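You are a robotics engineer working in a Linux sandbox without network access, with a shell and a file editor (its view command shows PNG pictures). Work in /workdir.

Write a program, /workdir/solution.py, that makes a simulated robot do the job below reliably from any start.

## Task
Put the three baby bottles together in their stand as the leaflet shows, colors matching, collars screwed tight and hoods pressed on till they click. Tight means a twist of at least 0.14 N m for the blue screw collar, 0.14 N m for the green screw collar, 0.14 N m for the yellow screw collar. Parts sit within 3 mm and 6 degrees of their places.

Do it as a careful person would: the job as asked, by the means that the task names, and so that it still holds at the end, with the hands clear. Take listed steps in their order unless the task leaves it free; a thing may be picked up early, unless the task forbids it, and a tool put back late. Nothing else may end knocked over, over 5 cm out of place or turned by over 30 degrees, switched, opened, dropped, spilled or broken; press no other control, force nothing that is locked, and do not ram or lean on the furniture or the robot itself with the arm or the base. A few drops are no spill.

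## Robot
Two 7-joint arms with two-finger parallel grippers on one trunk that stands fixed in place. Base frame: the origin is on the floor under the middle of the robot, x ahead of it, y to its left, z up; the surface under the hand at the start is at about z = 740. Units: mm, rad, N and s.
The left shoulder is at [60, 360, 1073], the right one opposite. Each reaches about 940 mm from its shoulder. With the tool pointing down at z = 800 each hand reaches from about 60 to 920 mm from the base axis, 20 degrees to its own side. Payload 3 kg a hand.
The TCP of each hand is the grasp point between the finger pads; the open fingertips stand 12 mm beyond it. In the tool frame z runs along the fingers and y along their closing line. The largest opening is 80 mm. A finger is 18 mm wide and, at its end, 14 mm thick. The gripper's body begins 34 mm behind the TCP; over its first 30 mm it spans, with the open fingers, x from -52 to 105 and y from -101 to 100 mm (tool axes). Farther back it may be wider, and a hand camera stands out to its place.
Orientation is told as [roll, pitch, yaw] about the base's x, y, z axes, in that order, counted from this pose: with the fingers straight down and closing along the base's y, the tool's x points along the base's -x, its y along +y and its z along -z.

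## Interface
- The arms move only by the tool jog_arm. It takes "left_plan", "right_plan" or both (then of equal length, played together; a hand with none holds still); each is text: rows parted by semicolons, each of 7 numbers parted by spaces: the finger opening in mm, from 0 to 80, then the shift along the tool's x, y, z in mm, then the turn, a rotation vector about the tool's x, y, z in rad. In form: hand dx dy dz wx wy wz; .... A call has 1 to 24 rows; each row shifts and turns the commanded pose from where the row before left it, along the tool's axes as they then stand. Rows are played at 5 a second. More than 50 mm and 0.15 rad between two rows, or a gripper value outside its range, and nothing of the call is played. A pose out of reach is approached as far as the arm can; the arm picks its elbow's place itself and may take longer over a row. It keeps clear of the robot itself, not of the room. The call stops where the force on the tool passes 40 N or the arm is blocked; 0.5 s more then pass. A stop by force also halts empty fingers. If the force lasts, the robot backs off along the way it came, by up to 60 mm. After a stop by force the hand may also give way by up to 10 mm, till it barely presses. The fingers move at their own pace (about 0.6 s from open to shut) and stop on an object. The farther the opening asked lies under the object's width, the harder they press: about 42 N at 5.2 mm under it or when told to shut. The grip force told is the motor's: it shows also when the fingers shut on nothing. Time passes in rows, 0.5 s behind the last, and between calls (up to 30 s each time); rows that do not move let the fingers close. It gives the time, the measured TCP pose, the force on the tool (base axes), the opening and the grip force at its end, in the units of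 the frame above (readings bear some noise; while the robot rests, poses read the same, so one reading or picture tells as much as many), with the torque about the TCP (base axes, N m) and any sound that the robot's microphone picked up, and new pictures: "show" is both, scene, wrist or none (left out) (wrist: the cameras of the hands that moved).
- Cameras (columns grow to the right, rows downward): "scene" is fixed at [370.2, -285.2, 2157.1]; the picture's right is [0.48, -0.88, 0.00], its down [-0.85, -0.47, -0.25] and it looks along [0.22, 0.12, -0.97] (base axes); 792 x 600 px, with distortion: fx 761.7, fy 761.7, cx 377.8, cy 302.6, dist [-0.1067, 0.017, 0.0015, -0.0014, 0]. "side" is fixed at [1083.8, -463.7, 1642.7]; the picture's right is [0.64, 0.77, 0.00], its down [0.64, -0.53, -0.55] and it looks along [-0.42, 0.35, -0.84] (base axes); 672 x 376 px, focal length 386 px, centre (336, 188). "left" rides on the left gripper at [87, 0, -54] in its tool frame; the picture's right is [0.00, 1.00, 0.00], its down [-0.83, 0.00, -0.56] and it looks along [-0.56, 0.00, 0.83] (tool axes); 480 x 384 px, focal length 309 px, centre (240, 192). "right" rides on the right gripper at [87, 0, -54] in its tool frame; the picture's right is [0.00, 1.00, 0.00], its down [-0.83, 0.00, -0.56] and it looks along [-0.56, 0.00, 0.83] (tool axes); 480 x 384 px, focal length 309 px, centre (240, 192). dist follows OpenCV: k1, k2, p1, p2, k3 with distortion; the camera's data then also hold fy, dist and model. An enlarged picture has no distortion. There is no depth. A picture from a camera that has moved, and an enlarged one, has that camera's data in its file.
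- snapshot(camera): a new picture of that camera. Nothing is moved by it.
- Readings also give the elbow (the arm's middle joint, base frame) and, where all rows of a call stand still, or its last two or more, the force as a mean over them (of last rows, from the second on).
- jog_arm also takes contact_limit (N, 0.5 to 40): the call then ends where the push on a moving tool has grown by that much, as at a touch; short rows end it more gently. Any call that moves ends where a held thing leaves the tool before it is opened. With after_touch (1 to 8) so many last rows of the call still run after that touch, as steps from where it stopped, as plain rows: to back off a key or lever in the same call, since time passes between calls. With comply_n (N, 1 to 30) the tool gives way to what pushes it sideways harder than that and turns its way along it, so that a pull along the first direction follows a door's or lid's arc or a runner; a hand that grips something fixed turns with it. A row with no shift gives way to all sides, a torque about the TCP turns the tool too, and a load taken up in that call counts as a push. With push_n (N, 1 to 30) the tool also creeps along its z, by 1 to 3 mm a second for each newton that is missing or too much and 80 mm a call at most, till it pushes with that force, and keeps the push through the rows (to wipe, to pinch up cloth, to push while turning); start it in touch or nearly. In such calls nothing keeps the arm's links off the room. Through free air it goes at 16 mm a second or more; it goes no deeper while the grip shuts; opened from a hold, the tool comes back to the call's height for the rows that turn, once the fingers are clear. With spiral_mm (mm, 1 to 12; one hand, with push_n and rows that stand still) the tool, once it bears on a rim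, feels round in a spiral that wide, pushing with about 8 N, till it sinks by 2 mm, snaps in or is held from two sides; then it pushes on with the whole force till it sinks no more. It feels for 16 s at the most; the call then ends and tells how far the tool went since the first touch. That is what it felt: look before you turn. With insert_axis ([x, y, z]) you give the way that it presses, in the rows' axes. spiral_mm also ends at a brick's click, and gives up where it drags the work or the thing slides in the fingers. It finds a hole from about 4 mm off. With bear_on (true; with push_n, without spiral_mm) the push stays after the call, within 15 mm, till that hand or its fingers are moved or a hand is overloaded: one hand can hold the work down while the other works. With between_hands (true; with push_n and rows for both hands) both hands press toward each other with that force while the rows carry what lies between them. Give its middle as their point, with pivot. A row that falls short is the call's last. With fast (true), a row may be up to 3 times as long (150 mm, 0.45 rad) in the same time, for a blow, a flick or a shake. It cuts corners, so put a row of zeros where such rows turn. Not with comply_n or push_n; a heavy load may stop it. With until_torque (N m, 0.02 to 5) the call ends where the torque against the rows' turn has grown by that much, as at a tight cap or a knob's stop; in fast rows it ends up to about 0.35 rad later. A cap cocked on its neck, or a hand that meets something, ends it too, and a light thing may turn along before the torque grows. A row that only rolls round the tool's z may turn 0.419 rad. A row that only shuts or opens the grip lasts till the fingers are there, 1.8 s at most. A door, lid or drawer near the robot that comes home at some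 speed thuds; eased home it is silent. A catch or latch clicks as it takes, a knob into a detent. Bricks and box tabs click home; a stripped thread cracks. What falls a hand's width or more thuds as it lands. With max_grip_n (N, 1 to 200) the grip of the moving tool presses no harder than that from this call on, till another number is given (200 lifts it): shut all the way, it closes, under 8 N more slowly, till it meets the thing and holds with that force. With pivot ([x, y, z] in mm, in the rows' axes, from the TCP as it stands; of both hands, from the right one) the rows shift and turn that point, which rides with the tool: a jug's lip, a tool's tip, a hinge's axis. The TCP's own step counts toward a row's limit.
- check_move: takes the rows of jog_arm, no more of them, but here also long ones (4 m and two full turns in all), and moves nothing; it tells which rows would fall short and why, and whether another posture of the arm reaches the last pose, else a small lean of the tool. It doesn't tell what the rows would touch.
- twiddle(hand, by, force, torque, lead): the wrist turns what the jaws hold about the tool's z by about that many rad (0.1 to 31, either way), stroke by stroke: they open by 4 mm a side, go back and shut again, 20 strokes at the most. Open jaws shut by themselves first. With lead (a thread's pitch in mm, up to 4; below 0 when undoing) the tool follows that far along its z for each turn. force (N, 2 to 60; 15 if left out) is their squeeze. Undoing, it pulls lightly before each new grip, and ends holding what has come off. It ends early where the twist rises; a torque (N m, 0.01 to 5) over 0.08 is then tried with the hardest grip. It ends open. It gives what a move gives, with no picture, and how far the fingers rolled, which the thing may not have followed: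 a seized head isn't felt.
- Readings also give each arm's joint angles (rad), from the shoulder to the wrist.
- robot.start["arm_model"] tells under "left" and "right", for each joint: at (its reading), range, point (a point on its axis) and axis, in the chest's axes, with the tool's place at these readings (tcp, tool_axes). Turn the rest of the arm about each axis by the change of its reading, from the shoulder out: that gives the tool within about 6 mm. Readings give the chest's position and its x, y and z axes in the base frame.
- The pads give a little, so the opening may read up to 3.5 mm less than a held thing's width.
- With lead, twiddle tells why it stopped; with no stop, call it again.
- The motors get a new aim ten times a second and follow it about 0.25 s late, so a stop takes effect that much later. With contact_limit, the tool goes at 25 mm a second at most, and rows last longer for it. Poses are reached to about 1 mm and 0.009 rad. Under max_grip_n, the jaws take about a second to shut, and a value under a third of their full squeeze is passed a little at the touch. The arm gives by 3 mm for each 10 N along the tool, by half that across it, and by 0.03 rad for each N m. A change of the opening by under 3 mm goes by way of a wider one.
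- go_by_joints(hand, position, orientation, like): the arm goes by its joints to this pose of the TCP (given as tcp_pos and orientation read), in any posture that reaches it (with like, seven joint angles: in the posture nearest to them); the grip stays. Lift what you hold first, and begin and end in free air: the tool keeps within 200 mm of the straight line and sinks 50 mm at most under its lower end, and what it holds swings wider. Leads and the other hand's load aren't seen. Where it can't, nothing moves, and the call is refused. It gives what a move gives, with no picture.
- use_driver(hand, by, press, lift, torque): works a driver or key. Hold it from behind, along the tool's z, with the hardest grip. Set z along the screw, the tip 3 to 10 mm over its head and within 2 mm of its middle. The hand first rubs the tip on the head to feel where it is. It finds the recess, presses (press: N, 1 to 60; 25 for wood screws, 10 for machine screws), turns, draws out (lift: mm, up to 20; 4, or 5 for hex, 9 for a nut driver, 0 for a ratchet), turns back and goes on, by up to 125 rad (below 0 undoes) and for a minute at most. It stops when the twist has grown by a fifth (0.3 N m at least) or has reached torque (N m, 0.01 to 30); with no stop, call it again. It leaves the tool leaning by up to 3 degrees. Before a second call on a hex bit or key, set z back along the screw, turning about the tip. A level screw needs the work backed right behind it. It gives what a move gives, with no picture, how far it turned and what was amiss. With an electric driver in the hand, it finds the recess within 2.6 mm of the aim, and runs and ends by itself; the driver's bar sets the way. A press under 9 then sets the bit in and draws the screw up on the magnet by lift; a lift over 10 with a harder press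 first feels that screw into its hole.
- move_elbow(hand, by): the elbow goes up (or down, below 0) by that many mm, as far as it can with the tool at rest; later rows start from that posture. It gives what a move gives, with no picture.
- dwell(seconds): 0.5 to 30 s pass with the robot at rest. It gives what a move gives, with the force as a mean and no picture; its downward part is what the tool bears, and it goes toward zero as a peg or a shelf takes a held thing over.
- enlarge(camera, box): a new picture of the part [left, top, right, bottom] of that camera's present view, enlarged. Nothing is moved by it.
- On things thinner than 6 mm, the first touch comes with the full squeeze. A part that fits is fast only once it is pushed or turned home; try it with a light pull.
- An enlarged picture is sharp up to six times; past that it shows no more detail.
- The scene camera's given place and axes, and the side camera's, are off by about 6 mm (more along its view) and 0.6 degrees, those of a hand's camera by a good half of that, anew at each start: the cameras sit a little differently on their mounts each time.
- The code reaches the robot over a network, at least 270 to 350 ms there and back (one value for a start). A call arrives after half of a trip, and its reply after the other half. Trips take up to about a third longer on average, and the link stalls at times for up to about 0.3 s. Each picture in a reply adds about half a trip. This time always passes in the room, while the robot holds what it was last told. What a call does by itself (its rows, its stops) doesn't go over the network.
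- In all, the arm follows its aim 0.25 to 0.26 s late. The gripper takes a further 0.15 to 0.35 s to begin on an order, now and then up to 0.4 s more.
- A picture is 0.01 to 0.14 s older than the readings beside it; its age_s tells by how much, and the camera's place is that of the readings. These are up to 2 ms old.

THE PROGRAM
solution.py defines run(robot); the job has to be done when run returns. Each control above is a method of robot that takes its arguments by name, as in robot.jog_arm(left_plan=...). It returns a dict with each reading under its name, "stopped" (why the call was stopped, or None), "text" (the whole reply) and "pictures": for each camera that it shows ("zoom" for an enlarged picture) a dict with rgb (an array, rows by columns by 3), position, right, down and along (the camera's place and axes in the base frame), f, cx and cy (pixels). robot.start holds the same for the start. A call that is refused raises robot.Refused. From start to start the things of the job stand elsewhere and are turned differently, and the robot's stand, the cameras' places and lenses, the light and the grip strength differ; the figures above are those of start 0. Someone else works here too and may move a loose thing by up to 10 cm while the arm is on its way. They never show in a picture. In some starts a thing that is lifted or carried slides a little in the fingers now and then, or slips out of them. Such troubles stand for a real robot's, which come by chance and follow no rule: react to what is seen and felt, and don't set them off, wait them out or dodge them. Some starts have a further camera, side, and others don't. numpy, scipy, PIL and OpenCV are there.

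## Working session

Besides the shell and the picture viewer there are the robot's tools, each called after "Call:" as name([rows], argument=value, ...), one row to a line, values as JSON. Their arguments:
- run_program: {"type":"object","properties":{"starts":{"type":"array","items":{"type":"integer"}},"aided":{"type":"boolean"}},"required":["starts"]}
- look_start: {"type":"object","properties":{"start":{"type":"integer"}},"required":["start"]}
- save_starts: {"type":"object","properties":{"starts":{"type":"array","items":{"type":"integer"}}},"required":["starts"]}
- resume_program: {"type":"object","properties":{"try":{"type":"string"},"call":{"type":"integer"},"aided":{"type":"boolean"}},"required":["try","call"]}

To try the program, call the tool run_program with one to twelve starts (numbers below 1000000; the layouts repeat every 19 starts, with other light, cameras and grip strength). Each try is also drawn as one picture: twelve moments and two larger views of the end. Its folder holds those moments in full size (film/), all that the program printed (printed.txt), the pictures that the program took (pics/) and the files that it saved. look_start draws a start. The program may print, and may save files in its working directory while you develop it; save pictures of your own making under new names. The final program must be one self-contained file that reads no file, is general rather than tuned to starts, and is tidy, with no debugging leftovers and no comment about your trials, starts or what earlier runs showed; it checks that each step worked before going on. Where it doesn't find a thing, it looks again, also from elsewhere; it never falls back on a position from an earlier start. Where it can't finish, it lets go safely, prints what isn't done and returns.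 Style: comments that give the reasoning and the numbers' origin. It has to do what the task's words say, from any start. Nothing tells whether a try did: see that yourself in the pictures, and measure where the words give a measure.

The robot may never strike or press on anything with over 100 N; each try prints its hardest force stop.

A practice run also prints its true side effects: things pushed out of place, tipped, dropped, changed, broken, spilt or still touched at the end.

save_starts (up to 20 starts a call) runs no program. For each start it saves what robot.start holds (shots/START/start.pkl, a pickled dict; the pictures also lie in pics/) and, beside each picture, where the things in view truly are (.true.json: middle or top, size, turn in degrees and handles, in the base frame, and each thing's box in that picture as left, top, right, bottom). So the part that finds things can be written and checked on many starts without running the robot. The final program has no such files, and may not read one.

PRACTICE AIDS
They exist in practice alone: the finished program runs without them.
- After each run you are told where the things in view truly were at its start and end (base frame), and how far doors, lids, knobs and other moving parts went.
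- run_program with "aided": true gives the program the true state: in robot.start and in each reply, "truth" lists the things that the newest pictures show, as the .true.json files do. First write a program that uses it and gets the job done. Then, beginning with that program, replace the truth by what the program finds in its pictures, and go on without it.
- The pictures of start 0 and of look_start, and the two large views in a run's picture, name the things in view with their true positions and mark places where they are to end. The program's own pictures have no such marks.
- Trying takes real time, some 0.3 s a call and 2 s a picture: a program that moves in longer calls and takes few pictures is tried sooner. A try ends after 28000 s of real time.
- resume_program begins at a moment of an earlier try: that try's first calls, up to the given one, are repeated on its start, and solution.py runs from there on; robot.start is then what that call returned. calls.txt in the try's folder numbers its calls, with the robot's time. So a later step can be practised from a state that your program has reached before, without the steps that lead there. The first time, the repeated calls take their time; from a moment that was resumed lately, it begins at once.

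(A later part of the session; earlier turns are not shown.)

```bash
cd /workdir; cat src/50_table.py
```

```text
# --------------------------------------------------------------------------
# What is where
# --------------------------------------------------------------------------

RING_PITCH = 76.0
WANTED = [(kind, colour) for kind in ("ring", "bottle", "collar", "hood") for colour in COLOURS]
WANTED += [("nipple", "amber")] * 3


class Table:
    """The loose parts, the stand with what has been put on it, and the leaflet."""

    def __init__(self, things, leaflet):
        self.leaflet = leaflet
        self.loose = [thing for thing in things if thing.kind != "ring"]
        # The rings are moulded in a row, so they are set exactly on their common line.
        rings = [thing for thing in things if thing.kind == "ring"]
        first, last = max(itertools.combinations(rings, 2), key=lambda pair: gap(pair[0].foot, pair[1].foot))
        middle, line = np.mean([ring.foot for ring in rings], axis=0), unit(last.foot - first.foot)
        rings.sort(key=lambda ring: ring.foot @ line)
        self.stacks = {ring.colour: [replace(ring, foot=middle + (k - 1) * RING_PITCH * line)]
                       for k, ring in enumerate(rings)}
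        # Whatever lies between the things that stand on the table is table too.
        self.top = cv2.convexHull(np.float32([thing.foot[:2] for thing in self.loose + self.base()]))

    @property
    def rings(self):
        return [stack[0] for stack in self.stacks.values()]

    @property
    def mounted(self):
        return [thing for stack in self.stacks.values() for thing in stack]

    def base(self, rings=None):
        first, middle, last = (ring.foot for ring in rings or self.rings)
        line = unit(last - first)
        return [Thing("base", "white", middle * [1, 1, 0] + TABLE * UP + u * line + v * np.cross(UP, line))
                for u in np.linspace(-98, 98, 6) for v in (-21, 21)]

    def obstacles(self, without=(), filled=False):
        """What is in the hand's way now or, if `filled`, once the three bottles are finished."""
        things = self.loose + self.mounted + self.base()
        if filled:
            things = [thing for thing in things if thing.kind != "bottle"]
            things += [self.seated("hood", colour) for colour in self.stacks]
        return Obstacles([thing for thing in things if thing not in without], self.leaflet)

    def seated(self, kind, colour):
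        """A part where it is to go: in the ring, or on the bottle once that stands there."""
        under = self.stacks[colour][:2][-1]
        return Thing(kind, "amber" if kind == "nipple" else colour,
                     np.array([*under.foot[:2], TABLE + HANDLING[kind].seat]))

    def move_stand(self, shift, angle):
        middle = self.rings[1].foot
        for thing in self.mounted:
            thing.foot = thing.moved([*shift[:2], 0], angle * UP, middle).foot

    def notice(self, view):
        """Bring the loose parts up to date with a picture; gives those that it shows for sure."""
        sure = []
        for thing in self.loose:
            if view.shows(view.project(thing.at(thing.shape.coloured_middle))):
                seen, share = settle(view, thing)
                if share * overlap(view, seen) > 0.35:
                    thing.foot = seen.foot
                    sure.append(thing)
        for kind, colour in {(thing.kind, thing.colour) for thing in self.loose if thing not in sure}:
            for seen, score in detect(view, kind, colour):
                unsure = [thing for thing in self.loose if (thing.kind, thing.colour) == (kind, colour)
                          and thing not in sure]
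                thing = min(unsure, key=lambda thing: gap(thing.foot, seen.foot), default=None)
                if thing and score > 0.55 and self.could_stand(thing, seen, view):
                    thing.foot, thing.axis = seen.foot, seen.axis
                    sure.append(thing)
        return sure

    def could_stand(self, thing, seen, view):
        """A place is not believed if something else stands there or the leaflet's pictures are in the line of sight."""
        if self.leaflet and self.leaflet.hides(view, seen.at(seen.shape.coloured_middle)):
            return False
        return all(gap(seen.foot, other.foot) > 28 for other in self.loose + self.rings if other is not thing)

    def follow_stand(self, view, colour=None):
        """Fit the stand, by its rings and bands, to a picture; tells whether it is there.

        It takes two colours to tell how the stand is turned, but the one `colour` will do if it hasn't moved.
        """
        marks = [thing for stack in self.stacks.values() for thing in stack[:2]]

        def attempt(shift, angle):
            middle = self.rings[1].foot
            x, shares = fit(lambda x: [(view, mark.moved([*shift + x[:2], 0], (angle + x[2]) * UP, middle))
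                                       for mark in marks], [15, 15, 0.15], (8, 4, 2))
            by_colour = {name: sum(share for share, mark in zip(shares, marks) if mark.colour == name)
                         for name in COLOURS}
            unmoved = colour and np.hypot(*shift + x[:2]) + RING_PITCH * abs(angle + x[2]) < 8
            return by_colour[colour] if unmoved else sorted(by_colour.values())[1], shift + x[:2], angle + x[2]

        best = attempt(np.zeros(2), 0.0)
        if best[0] < 0.4:
            best = max([best] + [attempt(*guess) for guess in self.stand_guesses(view)], key=lambda result: result[0])
        if best[0] >= 0.4:
            self.move_stand(*best[1:])
        return best[0] >= 0.4

    def plain_view(self, colour, yaw):
        """Whether a hand over this ring, at this yaw, sees it past the other bottles."""
        ring = self.stacks[colour][0]
        camera = ring.foot - RING_PITCH * np.array([np.cos(yaw), np.sin(yaw), 0])
        return all(gap(camera, stack[0].foot) > 36 for stack in self.stacks.values() if len(stack) > 1)

    def stand_guesses(self, view):
        """Shifts and turns that put two rings onto two patches of their colours."""
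        middle = self.rings[1].foot
        spots = {ring: [view.on_level(pixel, ring.top - 8) for pixel in blobs(view, ring.colour)] for ring in self.rings}
        for one, other in itertools.combinations(self.rings, 2):
            for a, b in itertools.product(spots[one], spots[other]):
                if a is None or b is None or abs(gap(a, b) - gap(one.foot, other.foot)) > 20:
                    continue
                was, now = other.foot - one.foot, b - a
                angle = wrap(np.arctan2(now[1], now[0]) - np.arctan2(was[1], was[0]))
                shift = (a + b) / 2 - middle - turn(angle * UP) @ ((one.foot + other.foot) / 2 - middle)
                # With a bottle in the ring, only the near side of either shows.
                for depth in (0, 20):
                    yield shift[:2] + depth * unit(((a + b) / 2 - view.position)[:2]), angle

    def inspect(self, view, colour):
        """Measure one bottle in the stand and the part on top of it; gives that part as seen, or None."""
        stack = self.stacks[colour]
        bottle, top = stack[1], stack[-1]
        top = replace(top, foot=np.array([*bottle.foot[:2], top.foot[2]]))
        if len(stack) == 2:
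            seen, share = settle(view, bottle, (4, 2, 1.5))
            shift, found = seen.foot - bottle.foot, share > 0.3
        else:
            def model(x):
                return [(view, bottle.moved([*x[:2], 0])), (view, top.moved([*x[:2] + x[2:4], x[4]], [*x[5:], 0]))]

            x, shares = fit(model, [5, 5, 0.7, 0.7, 5, 0.1, 0.1], (5, 3, 1.5))
            seen, shift, found = model(x)[1][1], np.array([*x[:2], 0]), min(shares) > 0.3
        if not found:
            return None
        for thing in stack[1:]:
            thing.foot = np.array([*(bottle.foot + shift)[:2], thing.foot[2]]) if thing is not bottle else thing.foot
        bottle.foot = bottle.foot + shift
        return seen


def take_stock(views, leaflet):
    """The wanted things that the pictures show, each where the pictures agree best."""
    sightings = [(thing, score) for view in views for kind, colour in dict.fromkeys(WANTED)
                 for thing, score in detect(view, kind, colour)
                 if not (leaflet and leaflet.hides(view, thing.at(thing.shape.coloured_middle)))]

    def support(thing):
        return sum(score - 0.4 for other, score in sightings
                   if (other.kind, other.colour) == (thing.kind, thing.colour) and gap(other.foot, thing.foot) < 20)

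    things, missing = [], list(WANTED)
    for thing, score in sorted(sightings, key=lambda sighting: -support(sighting[0]) - sighting[1]):
        if ((thing.kind, thing.colour) in missing and support(thing) > 0.12
                and all(gap(thing.foot, other.foot) > 30 for other in things)):
            missing.remove((thing.kind, thing.colour))
            things.append(thing)
    return things, missing


def camera_error(views, things):
    """How a hand's camera really sits on its mount: the error for which each thing is in one place in all views."""
    pairs = []
    for view in views:
        for index, thing in enumerate(things):
            if gap(view.position, thing.foot) < 330 and view.shows(view.project(thing.foot), 20):
                seen, share = settle(view, thing, (8, 4, 2))
                # The hood's pale flanks make it the least exact mark.
                if share * overlap(view, seen) > 0.55 and thing.kind != "hood":
                    pairs.append((view, index))
    indices = [index for _, index in pairs]
    marks = sorted({index for index in indices if indices.count(index) > 1})
    pairs = [(view, index, 6 + 2 * marks.index(index)) for view, index in pairs if index in marks]
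    # The task gives the mount's error as about 3.5 mm and 0.35 degrees.
    x, _ = fit(lambda x: [(view.corrected(x[:6]), things[index].moved([*x[k:k + 2], 0])) for view, index, k in pairs],
               [3.5] * 3 + [0.006] * 3 + [10] * 2 * len(marks), (8, 4, 2, 1.5))
    return x[:6]
```

```bash
cd /workdir; cat src/60_job.py; cat dev/hook.py dev/build.sh
```

```text
# --------------------------------------------------------------------------
# The job
# --------------------------------------------------------------------------

CARRY_GRIP = 25       # N; the parts weigh a few tenths of a newton
THREAD = 4 * np.pi    # two turns from resting on the neck to its seat
PITCH = 3.0
TIGHT = 0.24          # N m; the 0.14 asked for, and four times the torque reading's noise
HIGH = TABLE + 290    # a height from which a hand's camera sees the table's whole depth


def placing(held, foot, yaw):
    """The pose, at this yaw, that stands the held thing upright on `foot`."""
    level = Pose.tilted(np.zeros(3), yaw)
    pose = replace(level, lean=Rotation.from_matrix(turn_between(level.axes @ held.axis, UP)).as_rotvec())
    return pose.shifted(foot - pose.axes @ held.foot)


def slid(held, x):
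    return held.moved(x[:3], [x[3], x[4], 0], np.zeros(3))


class Job:
    def __init__(self, robot):
        self.robot = robot
        self.arms = [Arm(robot, "left"), Arm(robot, "right")]
        self.table = None
        self.done = []

    # ---- getting about

    def obstacles(self):
        return self.table.obstacles() if self.table else Obstacles([], None)

    def park(self, arm):
        """Beside the table's front corner, clear of the other arm and of the scene camera's view."""
        rest = Pose.tilted([420, 520 * arm.sign, HIGH], 0.0)
        if np.linalg.norm(arm.pose.position - rest.position) > 10:
            arm.move(route(arm, rest, self.obstacles()))

    def go(self, arm, pose, opening=None):
        """Only one arm works over the table at a time."""
        for other in self.arms:
            if other is not arm:
                self.park(other)
        arm.move(route(arm, pose, self.obstacles()), opening)

    def lookouts(self):
        """Arms and poses for looking over the table: first straight ahead, then from other sides."""
        for x, y, yaw in ((540, 420, 0), (540, 130, 0)):
            for arm in self.arms:
                yield arm, Pose.tilted([x, y * arm.sign, HIGH], yaw * arm.sign)
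        for arm in self.arms:
            for x, y, yaw in ((600, 620, 0.3), (720, 400, -1.2), (700, 100, 1.2), (480, 270, 0), (700, 60, -1.2)):
                yield arm, Pose.tilted([x, y * arm.sign, HIGH], yaw * arm.sign)

    def fixed_view(self, camera):
        view = View(self.robot.snapshot(camera=camera)["pictures"][camera])
        view.sort_colours(view.table_colour())
        return view

    # ---- finding things

    def survey(self):
        """Find everything, and learn how the hands' cameras sit on their mounts."""
        for arm in self.arms:
            self.park(arm)
        overview = [self.fixed_view(camera) for camera in ("scene", "side") if camera in self.robot.start["pictures"]]
        views = {arm: [] for arm in self.arms}
        for count, (arm, pose) in enumerate(self.lookouts(), 1):
            self.go(arm, pose, 80)
            views[arm].append(arm.look())
            if count >= 4:
                near = [view for own in views.values() for view in own]
                leaflet = find_leaflet(near + overview)
                things, missing = take_stock(near, leaflet)
                if not missing:
                    break
        else:
            raise Trouble("not found: " + ", ".join(f"{colour} {kind}" for kind, colour in missing))
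        self.table = Table(things, leaflet)
        for arm in self.arms[::-1]:
            self.calibrate(arm, views[arm])

    def calibrate(self, arm, views):
        """Look at one thing from three sides: a camera that sits off shows it in three places."""
        marks = [thing for thing in self.table.loose + self.table.rings if thing.kind in ("ring", "collar", "nipple")]
        mark = min(marks, key=lambda thing: gap(thing.foot, [640, 200 * arm.sign]) + 60 * (thing.kind == "nipple"))
        for swing in (-1.3, 0, 1.3):
            # Just over the bottles, and 40 mm short of the mark to have it in the picture's middle.
            yaw = arm.bearing(mark.foot) + swing
            self.go(arm, Pose.tilted([*mark.foot[:2] - 40 * np.array([np.cos(yaw), np.sin(yaw)]), TABLE + 150], yaw))
            views.append(arm.look())
        arm.camera_error = camera_error(views, self.table.loose + self.table.rings)
        for view in views:
            self.table.notice(view.corrected(arm.camera_error))

    def search(self, thing):
        """Look for a loose part that isn't where it was: from above that place, then all over the table."""
        nearest = min(self.arms, key=lambda arm: gap(arm.shoulder, thing.foot))
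        over = Pose.tilted([min(thing.foot[0] - 110, 700), thing.foot[1], HIGH - 30], 0.0)
        for arm, pose in [(nearest, over), *self.lookouts()]:
            self.go(arm, pose)
            if thing in self.table.notice(arm.look()):
                return
        raise Trouble(f"the {thing} is nowhere to be seen")

    def see_stand(self, arm, colour=None):
        """Take a picture and fit the stand to it; if it isn't there, look for it from higher up."""
        view = arm.look()
        if self.table.follow_stand(view, colour):
            return view
        x, y, _ = self.table.rings[1].foot
        for back, aside in ((130, 0), (200, 100), (200, -100)):
            self.go(arm, Pose.tilted([x - back, y + aside, HIGH], 0.0))
            view = arm.look()
            if self.table.follow_stand(view):
                return view
        raise Trouble("the stand is nowhere to be seen")

    # ---- taking and putting down

    def pick(self, arm, part, tilts=(0.0,)):
        """Take a loose part and lift it."""
        opening = HANDLING[part.kind].width + SPARE_OPENING
        plan = best_grip(arm, part, self.table.obstacles([part]), tilts)
        if not plan:
            raise Trouble(f"the {arm.side} hand can't get at the {part}")
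        pose, _, tilt = plan
        self.go(arm, pose.shifted(HOVER * UP), opening)
        if part not in self.table.notice(arm.look()):
            self.search(part)
            raise Trouble(f"the {part} was not where it had been")
        grip = grip_pose(part, pose.yaw, tilt)
        if (gap(grip.position, pose.position) > 20 or not reaches(arm, grip, LEAST_RESERVE - 3)
                or self.table.obstacles([part]).room(arm, grip, opening) < LEAST_ROOM - 2):
            raise Trouble(f"things have been moved around the {part}")
        self.close_on(arm, grip, part, CARRY_GRIP)
        # The fingers have centred it; while it still stands on the table, one picture tells where it is in them.
        view = arm.look()
        seen, share = settle(view, part)
        arm.held = arm.pose.take(seen if share > 0.3 else part)
        note("held", arm.held.foot.round(1), (seen.foot - part.foot).round(1), round(share, 2))
        arm.held_looks = arm.held
        arm.held_looks = slid(arm.held, self.slide(arm, view)[0])
        self.table.loose.remove(part)
        arm.move([arm.aim.shifted(20 * UP)])

    def close_on(self, arm, grip, part, force, exact=1.5):
        """Come down around a part from above and shut the fingers on it."""
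        if arm.descend(np.zeros(3), grip.position, 6, exact):
            raise Trouble(f"the hand met something over the {part}")
        if abs(arm.pose.position[2] - grip.position[2]) > 1.3:
            arm.feel(arm.aim.shifted((grip.position[2] - arm.pose.position[2]) * UP), TOUCH)
        arm.grip(0, force)
        if not -4 < arm.width - HANDLING[part.kind].width < 3:
            raise Trouble(f"the fingers shut to {arm.width} mm on the {part}")

    def slide(self, arm, view):
        # The pads keep it in their middle and square to them; it can slide and swing between them.
        x, shares = fit(lambda x: [(view, arm.pose.carry(slid(arm.held_looks, x)))],
                        [4, 0.5, 6, 0.015, 0.15], (10, 5, 2.5, 1.5))
        note("grip", x.round(3).tolist(), shares.round(2))
        return x, shares[0]

    def check_grip(self, arm, view):
        """Measure how the held part lies in the fingers now; it may have slid."""
        if arm.width < HANDLING[arm.held.kind].width / 4:
            raise Trouble(f"the {arm.held} has slipped out")
        x, share = self.slide(arm, view)
        if share < 0.3:
            raise Trouble(f"the {arm.held} isn't seen in the fingers")
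        # One camera can hardly tell a slight swing from a shift along its view. The part's weight draws it
        # straight down, so that is taken to have happened unless the picture clearly shows more.
        down = UP @ arm.pose.axes
        sunk, shares = fit(lambda x: [(view, arm.pose.carry(arm.held_looks.moved(x[0] * down)))], [8], (10, 5, 2.5, 1.5))
        note("sunk", sunk.round(1), shares.round(2))
        if shares[0] > share - 0.12:
            x = np.r_[sunk[0] * down, 0, 0]
        arm.held, arm.held_looks = slid(arm.held, x), slid(arm.held_looks, x)

    def lower(self, arm, foot, yaw, entry):
        """Lower the held part until it rests; gives how far over `foot` that is.

        Its way may be barred from `entry` mm over that place on; it is centred just above.
        """
        pose = placing(arm.held, foot, yaw)
        if np.linalg.norm(pose.lean - arm.aim.lean) > 0.015:
            arm.move([pose.at_height(arm.aim.position[2])])
        if not arm.descend(arm.held.foot, foot + 3 * UP, entry - 3):
            arm.feel(arm.aim.shifted(-9 * UP), TOUCH - 1, 1.5)
        return arm.pose.carry(arm.held).foot[2] - foot[2]

    def let_go(self, arm, kind, rise=HOVER):
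        """Take the push off, so the hand doesn't drop when it opens; then open and rise."""
        if arm.push:
            arm.play([arm.aim.shifted(GIVE * (arm.push - 1) * UP)] * 2)
        arm.held = None
        arm.grip(HANDLING[kind].width + SPARE_OPENING)
        arm.move([arm.aim.shifted(rise * UP)], stride=18)

    def free_spot(self, part, held, carrier, takers, keep_clear=()):
        """A place on the table, and the yaw, where `carrier` can stand a part for one of `takers` to take."""
        others = [thing for thing in self.table.loose if thing is not part]
        now, later = self.table.obstacles([part]), self.table.obstacles([part], filled=part.kind != "bottle")
        spots = []
        for x, y in itertools.product(range(480, 860, 14), range(-560, 561, 14)):
            foot = np.array([x, y, TABLE], float)
            nearest = min([gap(foot, thing.foot) for thing in others] + [100])
            inside = cv2.pointPolygonTest(self.table.top, (x, y), True)
            from_stand = min(gap(foot, ring.foot) for ring in [*self.table.rings, *keep_clear])
            # Two parts' radii and a finger between them make 70 mm.
            if nearest > 60 and from_stand > 80 and inside > -5:
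                crowding = max(80 - nearest, 0) + 0.5 * max(125 - from_stand, 0) + max(15 - inside, 0)
                spots.append((gap(foot, part.foot) + 10 * crowding, foot))
        for _, foot in sorted(spots, key=lambda spot: spot[0]):
            there = Thing(part.kind, part.colour, foot)
            able = [arm for arm in takers if reaches(arm, grip_pose(there, 0.0), AMPLE_RESERVE + 4)]
            if not able or gap(foot, carrier.shoulder) > 900:
                continue
            put = best_pose(carrier, [placing(held, foot, yaw) for yaw in yaws(carrier, foot)], now,
                            HANDLING[part.kind].width + SPARE_OPENING)
            if put and put[1] < 9 and any(best_grip(arm, there, later) for arm in able):
                return foot, put[0].yaw
        return None

    def set_aside(self, part, takers, keep_clear=()):
        """Stand a part where one of `takers` can take it with an upright hand, now and later."""
        plans = [(best_grip(arm, part, self.table.obstacles([part]), TILTS), arm) for arm in self.arms]
        for (pose, _, tilt), arm in sorted((plan for plan in plans if plan[0]), key=lambda plan: plan[0][1]):
            if self.free_spot(part, pose.take(part), arm, takers, keep_clear):
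                self.pick(arm, part, (tilt,))
                self.put_down(arm, takers, keep_clear)
                return
        raise Trouble(f"no hand can bring the {part} to a better place")

    def put_down(self, arm, takers, keep_clear=()):
        """Stand the held part on a free spot of the table."""
        for _ in range(3):
            spot = self.free_spot(arm.pose.carry(arm.held), arm.held, arm, takers, keep_clear)
            if not spot:
                break
            foot, yaw = spot
            self.go(arm, placing(arm.held, foot + HOVER * UP, yaw))
            view = arm.look()
            self.table.notice(view)
            self.check_grip(arm, view)
            if self.table.obstacles().room(arm, placing(arm.held, foot, yaw),
                                           HANDLING[arm.held.kind].width + SPARE_OPENING, arm.held) >= LEAST_ROOM - 2:
                if self.lower(arm, foot, yaw, 6) > 5:
                    break
                part = replace(arm.pose.carry(arm.held), axis=UP)
                part.foot[2] = TABLE
                self.table.loose.append(part)
                self.let_go(arm, part.kind)
                return
        raise Trouble(f"there is no place to put down the {arm.held}")

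    # ---- making room

    def workers(self, ring, least=LEAST_RESERVE + 1):
        """The arms that easily reach over a ring with an upright hand; if none does, those that just do."""
        pose = Pose.tilted([*ring.foot[:2], TABLE + 141], 0.0)
        return ([arm for arm in self.arms if reaches(arm, pose, AMPLE_RESERVE)]
                or [arm for arm in self.arms if reaches(arm, pose, least)])

    def takers(self, part):
        """The arms that could put a part in its place; a nipple fits on any bottle."""
        if part.kind == "nipple":
            return [arm for arm in self.arms if any(arm in self.workers(ring) for ring in self.table.rings)]
        return self.workers(self.table.stacks[part.colour][0])

    def draw_stand_near(self):
        """Screwing needs an upright hand over each ring; slide the stand as little as gives that."""
        rings, middle = self.table.rings, self.table.rings[1]
        if all(self.workers(ring, LEAST_RESERVE + 5) for ring in rings):
            return
        options = []
        for dx, dy, angle in itertools.product(range(-150, 1, 3), range(-45, 46, 9), np.arange(-0.4, 0.41, 0.08)):
            there = [ring.moved([dx, dy, 0], angle * UP, middle.foot) for ring in rings]
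            # An upright hand reaches 802 mm from its shoulder where it hovers over a bottle.
            if all(min(gap(ring.foot, arm.shoulder) for arm in self.arms) < 803 - AMPLE_RESERVE for ring in there):
                cost = max(gap(a.foot, b.foot) for a, b in zip(rings, there)) + 5 * max(np.hypot(dx, dy) - 44, 0)
                options.append((cost, there, np.array([dx, dy, 0.0]), angle))
        _, there, shift, angle = min(options, key=lambda option: option[0])
        halfway = [ring.moved(shift / 2, angle / 2 * UP, middle.foot) for ring in rings]
        swept = self.table.base(there) + self.table.base(halfway)
        for part in list(self.table.loose):
            if min(gap(part.foot, disc.foot) - disc.shape.radius for disc in swept) < part.shape.radius + 4:
                self.set_aside(part, self.arms, there)
        others = Obstacles(self.table.loose + [rings[0], rings[2]], self.table.leaflet)
        plans = [(best_grip(arm, middle, others, TILTS), arm) for arm in self.arms]
        if not any(plan for plan, _ in plans):
            raise Trouble("no hand can get at the stand")
        (pose, _, tilt), arm = min((plan for plan in plans if plan[0]), key=lambda plan: plan[0][1])
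        self.go(arm, pose.shifted(HOVER * UP), HANDLING["ring"].width + SPARE_OPENING)
        self.table.notice(self.see_stand(arm))
        grip = grip_pose(middle, pose.yaw, tilt)
        if gap(grip.position, pose.position) > 10 or gap(arm.pose.position, pose.position) > 10:
            raise Trouble("the stand was not where it had been")
        self.close_on(arm, grip, middle, CARRY_GRIP)
        start = arm.pose
        arm.feel(Pose.tilted(arm.aim.position + shift, pose.yaw + angle, tilt), 2 * TOUCH, 4)
        self.table.move_stand(arm.pose.position - start.position, arm.pose.yaw - start.yaw)
        self.let_go(arm, "ring")
        self.table.notice(self.see_stand(arm))
        if not all(self.workers(ring, LEAST_RESERVE + 5) for ring in rings):
            raise Trouble("the stand is still too far away")

    def clear_around_stand(self):
        """Bring out the parts that the hand could not get at once bottles stand in the rings."""
        for part in list(self.table.loose):
            later = self.table.obstacles([part], filled=True)
            plans = [best_grip(arm, part, later, TILTS) for arm in self.arms] if part.kind != "bottle" else [(None, 0)]
            if min((plan[1] for plan in plans if plan), default=99) > 9:
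                if any(best_grip(arm, part, self.table.obstacles([part]), TILTS) for arm in self.arms):
                    self.set_aside(part, self.takers(part))

    # ---- the leaflet's steps

    def fetch(self, kind, colour):
        """Take the part for this bottle with an arm that reaches its ring; gives that arm."""
        workers = self.workers(self.table.stacks[colour][0])
        for arm in workers:
            if arm.held:
                return arm
        for _ in range(2):
            parts = [part for part in self.table.loose if part.kind == kind and part.colour in (colour, "amber")]
            plans = [(best_grip(arm, part, self.table.obstacles([part])), arm, part) for arm in workers for part in parts]
            plans = [(plan[1] + gap(part.foot, arm.pose.position) / 500, arm, part) for plan, arm, part in plans if plan]
            if plans:
                _, arm, part = min(plans, key=lambda plan: plan[0])
                self.pick(arm, part)
                return arm
            self.set_aside(min(parts, key=lambda part: gap(part.foot, workers[0].shoulder)), workers)
        raise Trouble(f"the {kind} for the {colour} bottle can't be reached")

    def over_stack(self, arm, colour, poses, opening, rise):
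        """Hover `rise` mm over the best of poses(), look, and measure the bottle; gives the pose and the picture."""
        stack = self.table.stacks[colour]
        for _ in range(3):
            plan = best_pose(arm, [pose for pose in poses() if self.table.plain_view(colour, pose.yaw)],
                             self.table.obstacles(stack), opening)
            if not plan:
                raise Trouble(f"the {arm.side} hand can't get at the {colour} ring")
            self.go(arm, plan[0].shifted(rise * UP), None if arm.held else opening)
            before, hover = stack[0].foot, arm.pose
            view = self.see_stand(arm, colour)
            if gap(before, stack[0].foot) < 15 and arm.pose is hover:
                return plan[0], view
        raise Trouble("the stand keeps moving")

    def mount(self, kind, colour):
        """Put a part in its ring or on its bottle, and see that it sits."""
        stack = self.table.stacks[colour]
        if not self.workers(stack[0]):
            self.draw_stand_near()
        arm = self.fetch(kind, colour)
        entry = max(thing.top for thing in stack) - self.table.seated(kind, colour).foot[2]

        def poses():
            foot = self.table.seated(kind, colour).foot
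            return [placing(arm.held, foot, yaw) for yaw in yaws(arm, foot)]

        pose, view = self.over_stack(arm, colour, poses, HANDLING[kind].width + SPARE_OPENING, entry + 30)
        self.check_grip(arm, view)
        if kind != "bottle":
            top = stack[-1]
            seen, share = settle(view, stack[1], (4, 2, 1.5))
            note("bottle", (seen.foot - stack[1].foot).round(1), share)
            if share < 0.3:
                raise Trouble(f"the {stack[1]} isn't seen in its ring")
            stack[1].foot = seen.foot
        part = self.table.seated(kind, colour)
        arm.heard.clear()
        short = self.lower(arm, part.foot, pose.yaw, entry)
        note("short", round(short, 1), arm.force)
        if 3.5 < short < entry + 3:
            arm.play([arm.aim] * 3, push_n=6, spiral_mm=3)
            short = arm.pose.carry(arm.held).foot[2] - part.foot[2]
            note("spiral", round(short, 1), arm.force)
        if short > 3.5:
            raise Trouble(f"the {part} stopped {short:.0f} mm short of its place")
        if kind == "hood":
            self.press(arm)
        stack.append(part)
        self.let_go(arm, kind)
        view = self.see_stand(arm, colour)
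        seen = self.table.inspect(view, colour)
        note("inspect", seen and ((seen.foot - part.foot).round(1), seen.axis.round(3)))

    def press(self, arm):
        """Press a hood home, and harder as long as it hasn't been heard to snap on."""
        for push in (8, 16, 28):
            arm.play([arm.aim] * 5, push_n=push)
            note("press", push, arm.pose.carry(arm.held).foot.round(1), arm.force, arm.heard)
            if any("snap" in sound or "click" in sound for sound in arm.heard):
                return
        raise Trouble("the hood doesn't click")

    def screw(self, colour):
        """Turn a collar down and tighten it.

        The bottle is loose in its ring, so only friction under it keeps it from turning along:
        about 0.012 N m for each newton that the hand pushes down. 10 N do while the thread runs
        free; tightening takes 28 N, and the bottle then slips before the thread could strip.
        """
        stack = self.table.stacks[colour]
        collar, turned = stack[-1], 0.0
        arm = min(self.workers(stack[0]), key=lambda arm: gap(arm.shoulder, collar.foot))
        for _ in range(12):
            free_run = turned < THREAD - 1
            angle, push = (4.0, 10) if free_run else (1.6, 28)

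            def poses():
                return [Pose.tilted(collar.at(18), yaw) for yaw in yaws(arm, collar.foot)]

            look, view = self.over_stack(arm, colour, poses, HANDLING["collar"].width + SPARE_OPENING, 28)
            seen = self.table.inspect(view, colour)
            note("collar", seen and ((seen.foot - collar.foot).round(1), seen.axis.round(3)))
            if not seen:
                raise Trouble(f"the {collar} isn't seen on its bottle")
            grip = Pose.tilted(collar.at(18), arm.bearing(collar.foot) - 0.3 * arm.sign + angle / 2)
            arm.roll(grip.yaw)
            self.close_on(arm, grip, collar, 200, 0.7)
            arm.play([arm.aim] * 4, push_n=push)
            start = arm.pose
            stopped = arm.play(arm.path([replace(arm.aim, yaw=arm.aim.yaw - angle)], 1, 0.3 if free_run else 0.08),
                               push_n=push, until_torque=TIGHT)
            turned += start.yaw - arm.pose.yaw
            collar.foot[2] = TABLE + HANDLING["collar"].seat - PITCH * min(turned, THREAD) / (2 * np.pi)
            self.let_go(arm, "collar", 28)
            if stopped and "torque" in stopped and not free_run:
                return
            arm.roll(look.yaw)
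        raise Trouble(f"the {collar} doesn't get tight")

    # ---- all of it

    def attempt(self, step, *arguments):
        for _ in range(4):
            try:
                return step(*arguments)
            except Trouble as trouble:
                print(f"Trouble: {trouble}.")
                self.recover()
        raise Trouble("gave up")

    def recover(self):
        for arm in self.arms:
            if arm.held and arm.width < HANDLING[arm.held.kind].width / 4:
                part = replace(arm.pose.carry(arm.held), axis=UP)
                part.foot[2] = TABLE
                arm.held = None
                self.park(arm)
                self.fixed_view("scene")
                self.table.loose.append(part)
                self.search(part)
            if arm.pose.position[2] < TABLE + 170:
                if not arm.held:
                    arm.grip(min(arm.width + SPARE_OPENING, 80))
                arm.move([arm.aim.at_height(TABLE + 170)], stride=18)

    def work(self):
        self.survey()
        self.attempt(self.draw_stand_near)
        for kind in ("bottle", "nipple", "collar", "hood"):
            for colour in self.table.stacks:
                if colour in self.done:
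                    continue
                try:
                    if kind == "bottle":
                        self.attempt(self.clear_around_stand)
                    self.attempt(self.mount, kind, colour)
                    if kind == "collar":
                        self.attempt(self.screw, colour)
                    note(f"Done: the {kind} of the {colour} bottle.")
                except Trouble as trouble:
                    print(f"Not done: {colour} {kind}: {trouble}")
                    self.done.append(colour)
                    if any(arm.held for arm in self.arms):
                        raise
        for arm in self.arms:
            self.park(arm)


def note(*values):
    print("     ", *values)


def run(robot):
    try:
        Job(robot).work()
    except Trouble as trouble:
        print(f"Not finished: {trouble}.")


# ---------------- dev hook (never in the final program)
import pickle as _pk, time as _tm, traceback as _tb, sys as _sys, builtins as _bi
_F=open('full.txt','w'); _N=[0]
def _w(*a): _bi.print(*a,file=_F,flush=True)
def note(*a): _w('     ',*a)
def print(*a): _w(*a); _bi.print(f'#{_N[0]}',*a)
def _nm(n): return n.replace('baby ','').replace('screw ','').replace('bottle h','h').replace('bottle n','n')
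class _Spy:
    def __init__(s, robot):
        s.r=robot; s.start=robot.start; s.Refused=robot.Refused; s.log=[s.pack('start',{},robot.start)]; s.n=0; s.seen=[]; s.last=robot.start; s.tr(robot.start,False)
    def pack(s,name,kw,r):
        r=dict(r); r['pictures']={c:{**p,'rgb':cv2.imencode('.png',p['rgb'])[1]} for c,p in r.get('pictures',{}).items()}
        return name,kw,r
    def tr(s,r,pr=True):
        out=[]; free=list(range(len(s.seen))); T=r.get('truth') or []
        pairs=sorted((np.abs(s.seen[i][1]-[*t['centre'],t['tilt']]).max(),k,i) for k,t in enumerate(T) for i in free if s.seen[i][0]==t['name'])
        done=set()
        for d,k,i in pairs:
            if k in done or i not in free: continue
            t=T[k]
            if 'nipple' in t['name'] and d>5 and sum('nipple' in x[0] for x in s.seen)<3: continue
            done.add(k); free.remove(i); v=np.array([*t['centre'],t['tilt']])
            if d>1.5:
                txt=f"{_nm(t['name'])} {[int(c) for c in t['centre']]} t{t['tilt']:.0f}"+(f" y{t['yaw']:.0f}" if 'stand' in t['name'] else '')
                out.append(txt)
                if d>9 and pr and all(np.linalg.norm(v[:3]-s.last[h+'_tcp_pos'])>(110 if 'stand' in t['name'] else 55) for h in ('left','right')): print('EVENT',[int(c) for c in s.seen[i][1]],'->',txt)
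                s.seen[i][1]=v
        for k,t in enumerate(T):
            if k not in done: s.seen.append([t['name'],np.array([*t['centre'],t['tilt']])])
        if out and pr: _w('   T:',' | '.join(out))
    def __getattr__(s,name):
        def call(**kw):
            r=getattr(s.r,name)(**kw); s.n+=1; _N[0]=s.n; s.log.append(s.pack(name,kw,r))
            if 'left_tcp_pos' in r: s.last=r
            if name=='jog_arm':
                for h in ('left','right'):
                    if h+'_plan' not in kw: continue
                    extra=[l for l in r['text'].split('\n') if not l.startswith(('left_','right_','chest','clock','left joints allow','right joints allow')) and l!=r['stopped']]
                    o={k:v for k,v in kw.items() if 'plan' not in k}
                    _w(f"#{s.n} t={r['clock']} {_sys._getframe(2).f_code.co_name}/{_sys._getframe(3).f_code.co_name} {h[0]} n={kw[h+'_plan'].count(';')+1} {o or ''} p={r[h+'_tcp_pos']} o={r[h+'_orientation']} F={r[h+'_contact_force']} Tz={r[h+'_torque'][2]} w={r[h+'_width']}",extra or '',('STOP '+r['stopped'][:210]) if r['stopped'] else '')
            else: _w(f"#{s.n} {name} {kw}", r['text'][:200] if name=='check_move' else '')
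            s.tr(r)
            return r
        return call
_run=run
def run(robot):
    spy=_Spy(robot); t0=_tm.process_time(); w0=_tm.time()
    try: _run(spy)
    except Exception: print(_tb.format_exc()[-900:])
    finally:
        _pk.dump(spy.log,open('log.pkl','wb')); print('cpu',round(_tm.process_time()-t0),'wall',round(_tm.time()-w0))
#!/bin/bash
# build.sh        -> dev build with spy ; build.sh final -> plain
cd /workdir; cat src/*.py > solution.py
if [ "$1" != final ]; then cat dev/hook.py "$@" >> solution.py; fi
python3 -m py_compile solution.py && wc -l solution.py
```

```bash
cd /workdir; ls dev runs; cat dev/lg.py dev/load.py dev/v.sh dev/pics.py dev/sub.py; cat dev/t_plan.py
```

```text
dev:
a.py
b.py
build.sh
col.py
e1.py
e2.py
e3.py
e4.py
e5.py
e6.py
e7.py
e8.py
e9.py
fix13.npy
hook.py
lay.png
lay.py
lg.py
lib.py
load.py
m0.png
m12.png
m18.png
m6.png
mk.sh
mont.py
pics.py
prof.py
prof2.py
s2.sh
sheet.png
sheet.py
show.sh
sub.py
t_detect.py
t_leaf.py
t_plan.py
t_prof.py
truth.txt
v.sh
v1.py
x1.py
x2.py
x3.py
x4.py

runs:
002_start0
003_start13
004_start13
005_start13
006_start13
007_start13
008_start13
009_start13
010_start13
011_start13
012_start13
013_start13
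014_start13
015_start13
016_start13
017_start13
018_start0
018_start1
018_start2
018_start3
018_start4
018_start5
018_start6
018_start7
019_start0
019_start1
019_start2
019_start3
019_start4
019_start5
019_start6
019_start7
import sys; sys.path.insert(0,'/workdir/dev')
from load import *
import numpy as np,cv2
from scipy.spatial.transform import Rotation as Rot
np.set_printoptions(precision=2,suppress=True,linewidth=200)
def getlog(n):
    a,_,b=str(n).partition('_'); L=pickle.load(open(glob.glob(f'/workdir/runs/{int(a):03d}_start{b or "*"}')[0]+'/log.pkl','rb'))
    for _,_,r in L:
        for p in r['pictures'].values(): p['rgb']=cv2.imdecode(p['rgb'],1)
    return L
class Replay:
    """feeds the recorded replies; stops where the calls differ in kind"""
    class End(Exception): pass
    class Refused(Exception): pass
    def __init__(s,L,upto=1e9): s.L=L; s.start=L[0][2]; s.n=0; s.upto=upto
    def __getattr__(s,name):
        def call(**kw):
            s.n+=1
            if s.n>=len(s.L) or s.n>s.upto or s.L[s.n][0]!=name or set(kw)!=set(s.L[s.n][1]): raise Replay.End(s.n)
            return s.L[s.n][2]
        return call
def overlay(S,v,th,reach=3,size=380,gain=1.3):
    p,n,q,N=S.find_edges(v,th,reach); c,_=S.contour(v,th); c=v.project(th.place(c))
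    lo=c.min(0)-12; sz=(c.max(0)-lo+12).max(); k=size/sz
    im=cv2.warpAffine(np.uint8(v.rgb[...,::-1]),np.array([[k,0,-k*lo[0]],[0,k,-k*lo[1]]]),(size,size),flags=cv2.INTER_CUBIC)
    im=np.uint8(np.clip(im*gain,0,255))
    for a in c: cv2.circle(im,tuple(np.int32((a-lo)*k+.5)),1,(0,0,255),-1)
    for a in q: cv2.circle(im,tuple(np.int32((a-lo)*k+.5)),1,(255,255,255),-1)
    return im
def grid(ims,cols):
    while len(ims)%cols: ims.append(np.zeros_like(ims[0]))
    cv2.imwrite('/workdir/dev/sheet.png',np.vstack([np.hstack(ims[i:i+cols]) for i in range(0,len(ims),cols)]))
import glob,pickle,json,sys,time
def load(upto='99'):
    src=''.join(open(f).read() for f in sorted(glob.glob('/workdir/src/*.py')) if f.split('/')[-1][:2]<=upto)
    import types
    m=types.ModuleType('sol'); sys.modules['sol']=m; open('/tmp/sol.py','w').write(src); exec(compile(src,'/tmp/sol.py','exec'),m.__dict__); return m
#!/bin/bash
# v.sh RUN_START from to [width]: compact view of full.txt between call numbers, e.g. v.sh 19_4 10 50
d=/workdir/runs/$(printf %03d $((10#${1%_*})))_start${1#*_}
awk -v a=${2:-0} -v b=${3:-99999} '/^#/{n=substr($1,2)+0} n>=a&&n<=b' $d/full.txt | sed "s/ snapshot {'camera': '\(.\)[a-z]*'}/ pic \1/; s/{'contact_limit': \([0-9]*\)}/cl\1/; s/'//g; s/, /,/g; s/stopped in row \([0-9]*\) ([a-z]* hand): the/r\1/; s/; the commanded pose.*//; s/ on the tool changed by as much as was asked//; s/ \+$//; s/  */ /g; s/ t=[0-9.]*//; s/max_grip_n/g/" | tr '\n' '~' | sed 's/~ T:/ |/g' | tr '~' '\n' | cut -c1-${4:-220}
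# pics.py RUN call call ... : sheet of the pictures taken at these calls
from lg import *
L=getlog(sys.argv[1]); ims=[]
for n in sys.argv[2:]:
    n=int(n)
    for c,p in L[n][2]['pictures'].items():
        im=np.ascontiguousarray(p['rgb'][...,::-1]); im=cv2.resize(im,(480,384)); im=np.uint8(np.clip(im*1.25,0,255))
        cv2.putText(im,f'{n} {c}',(5,15),0,.5,(0,255,255),1); ims.append(im)
grid(ims,min(len(ims),3))
def sub(p,*pairs):
    p='/workdir/src/'+p; s=open(p).read()
    for a,b in zip(pairs[::2],pairs[1::2]):
        assert s.count(a)==1,(p,a,s.count(a)); s=s.replace(a,b)
    open(p,'w').write(s)
# offline: run the planning only, with true places and teleporting parts
import sys; sys.path.insert(0,'/workdir/dev')
from load import *; from lay import truth
import numpy as np
S=load()
LEAF={0:(936,5,2),1:(928,-168,0),2:(980,-100,12),3:(842,-84,5),4:(900,-108,-8.5),5:(896,-124,1),6:(978,-131,9),7:(970,-103,-14),8:(1000,61,3),9:(909,11,11),10:(896,74,14),11:(953,-50,3),12:(900,-133,13),13:(889,76,-16),14:(940,-31,0),15:(918,-49,13.5),16:(894,-40,15),17:(855,-64,-2),18:(949,106,11)}
def things(s):
    T=[]
    for t in truth(s):
        n=t['name']; p=np.array([*t['centre'][:2],740.])
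        if 'stand' in n:
            a=np.radians(t['yaw'])
            for i,c in enumerate(S.COLOURS): T.append(S.Thing('ring',c,p+[(i-1)*76*np.cos(a),(i-1)*76*np.sin(a),6]))
        elif 'leaflet' not in n and 'brush' not in n:
            kind='bottle' if 'baby bottle' in n else n.split()[-1]
            T.append(S.Thing(kind,'amber' if kind=='nipple' else n.split()[0],p))
    return T
class Fake:
    def __init__(s,st): s.start=st
class J(S.Job):
    ev=None
    def survey(s): pass
    def go(s,arm,pose,opening=None):
        if opening is not None: arm.opening=opening
        S.route(arm,pose,s.obstacles()); arm.aim=arm.pose=pose
    def park(s,arm): pass
    def see_stand(s,arm): return None
    def pick(s,arm,part,tilts=(0.,)):
        pose,c,t=S.best_grip(arm,part,s.table.obstacles([part]),tilts); s.ev.append(f'{part.colour[0]}{part.kind[0].upper()}{arm.side[0]}'+(f' t{t}' if t else '')+(f' c{c:.0f}' if c>5 else ''))
        s.go(arm,pose.shifted(70*S.UP)); arm.held=pose.take(part); s.table.loose.remove(part)
    def check_grip(s,*a): pass
    def lower(s,arm,foot,yaw,entry): arm.pose=arm.aim=S.placing(arm.held,foot,yaw); s.ev[-1]+=f'->{int(foot[0])},{int(foot[1])}'; return 0
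    def let_go(s,arm,kind): arm.held=None
    def close_on(s,arm,grip,part,*a,**k): arm.pose=arm.aim=grip
    def mount(s,kind,colour):
        arm=s.fetch(kind,colour); foot=s.table.seated(kind,colour).foot
        pose,_=s.over_stack(arm,colour,lambda:[S.placing(arm.held,foot,y) for y in S.yaws(arm,foot)],S.HANDLING[kind].width+14,60)
        s.table.stacks[colour].append(s.table.seated(kind,colour)); arm.held=None
    def screw(s,c): pass
S.Arm.look=lambda s:None; S.Table.notice=lambda s,v:s.loose
def feel(a,goal,*k): J.ev.append(f'STAND {(goal.position-a.pose.position)[:2].round()} {goal.yaw-a.pose.yaw:.2f} lean{np.linalg.norm(goal.lean):.2f}'); a.pose=a.aim=goal
S.Arm.feel=feel
S.print=lambda *a: None if a[0].startswith('Done') else print('   ',*a)
if __name__=='__main__':
  for s in map(int,sys.argv[1:]) if sys.argv[1:] else range(19):
    j=J(Fake(pickle.load(open(f'/workdir/shots/{s}/start.pkl','rb')))); J.ev=[]; t0=time.time()
    T=things(s); x,y,a=LEAF[s]; j.table=S.Table(T,S.Leaflet(np.array([x,y,740.]),np.radians(a)))
    try: j.work()
    except Exception as e: print('    FAIL',repr(e))
    print(s,len(T),f'{time.time()-t0:.0f}s','; '.join(e for e in J.ev if len(e)>3))
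```

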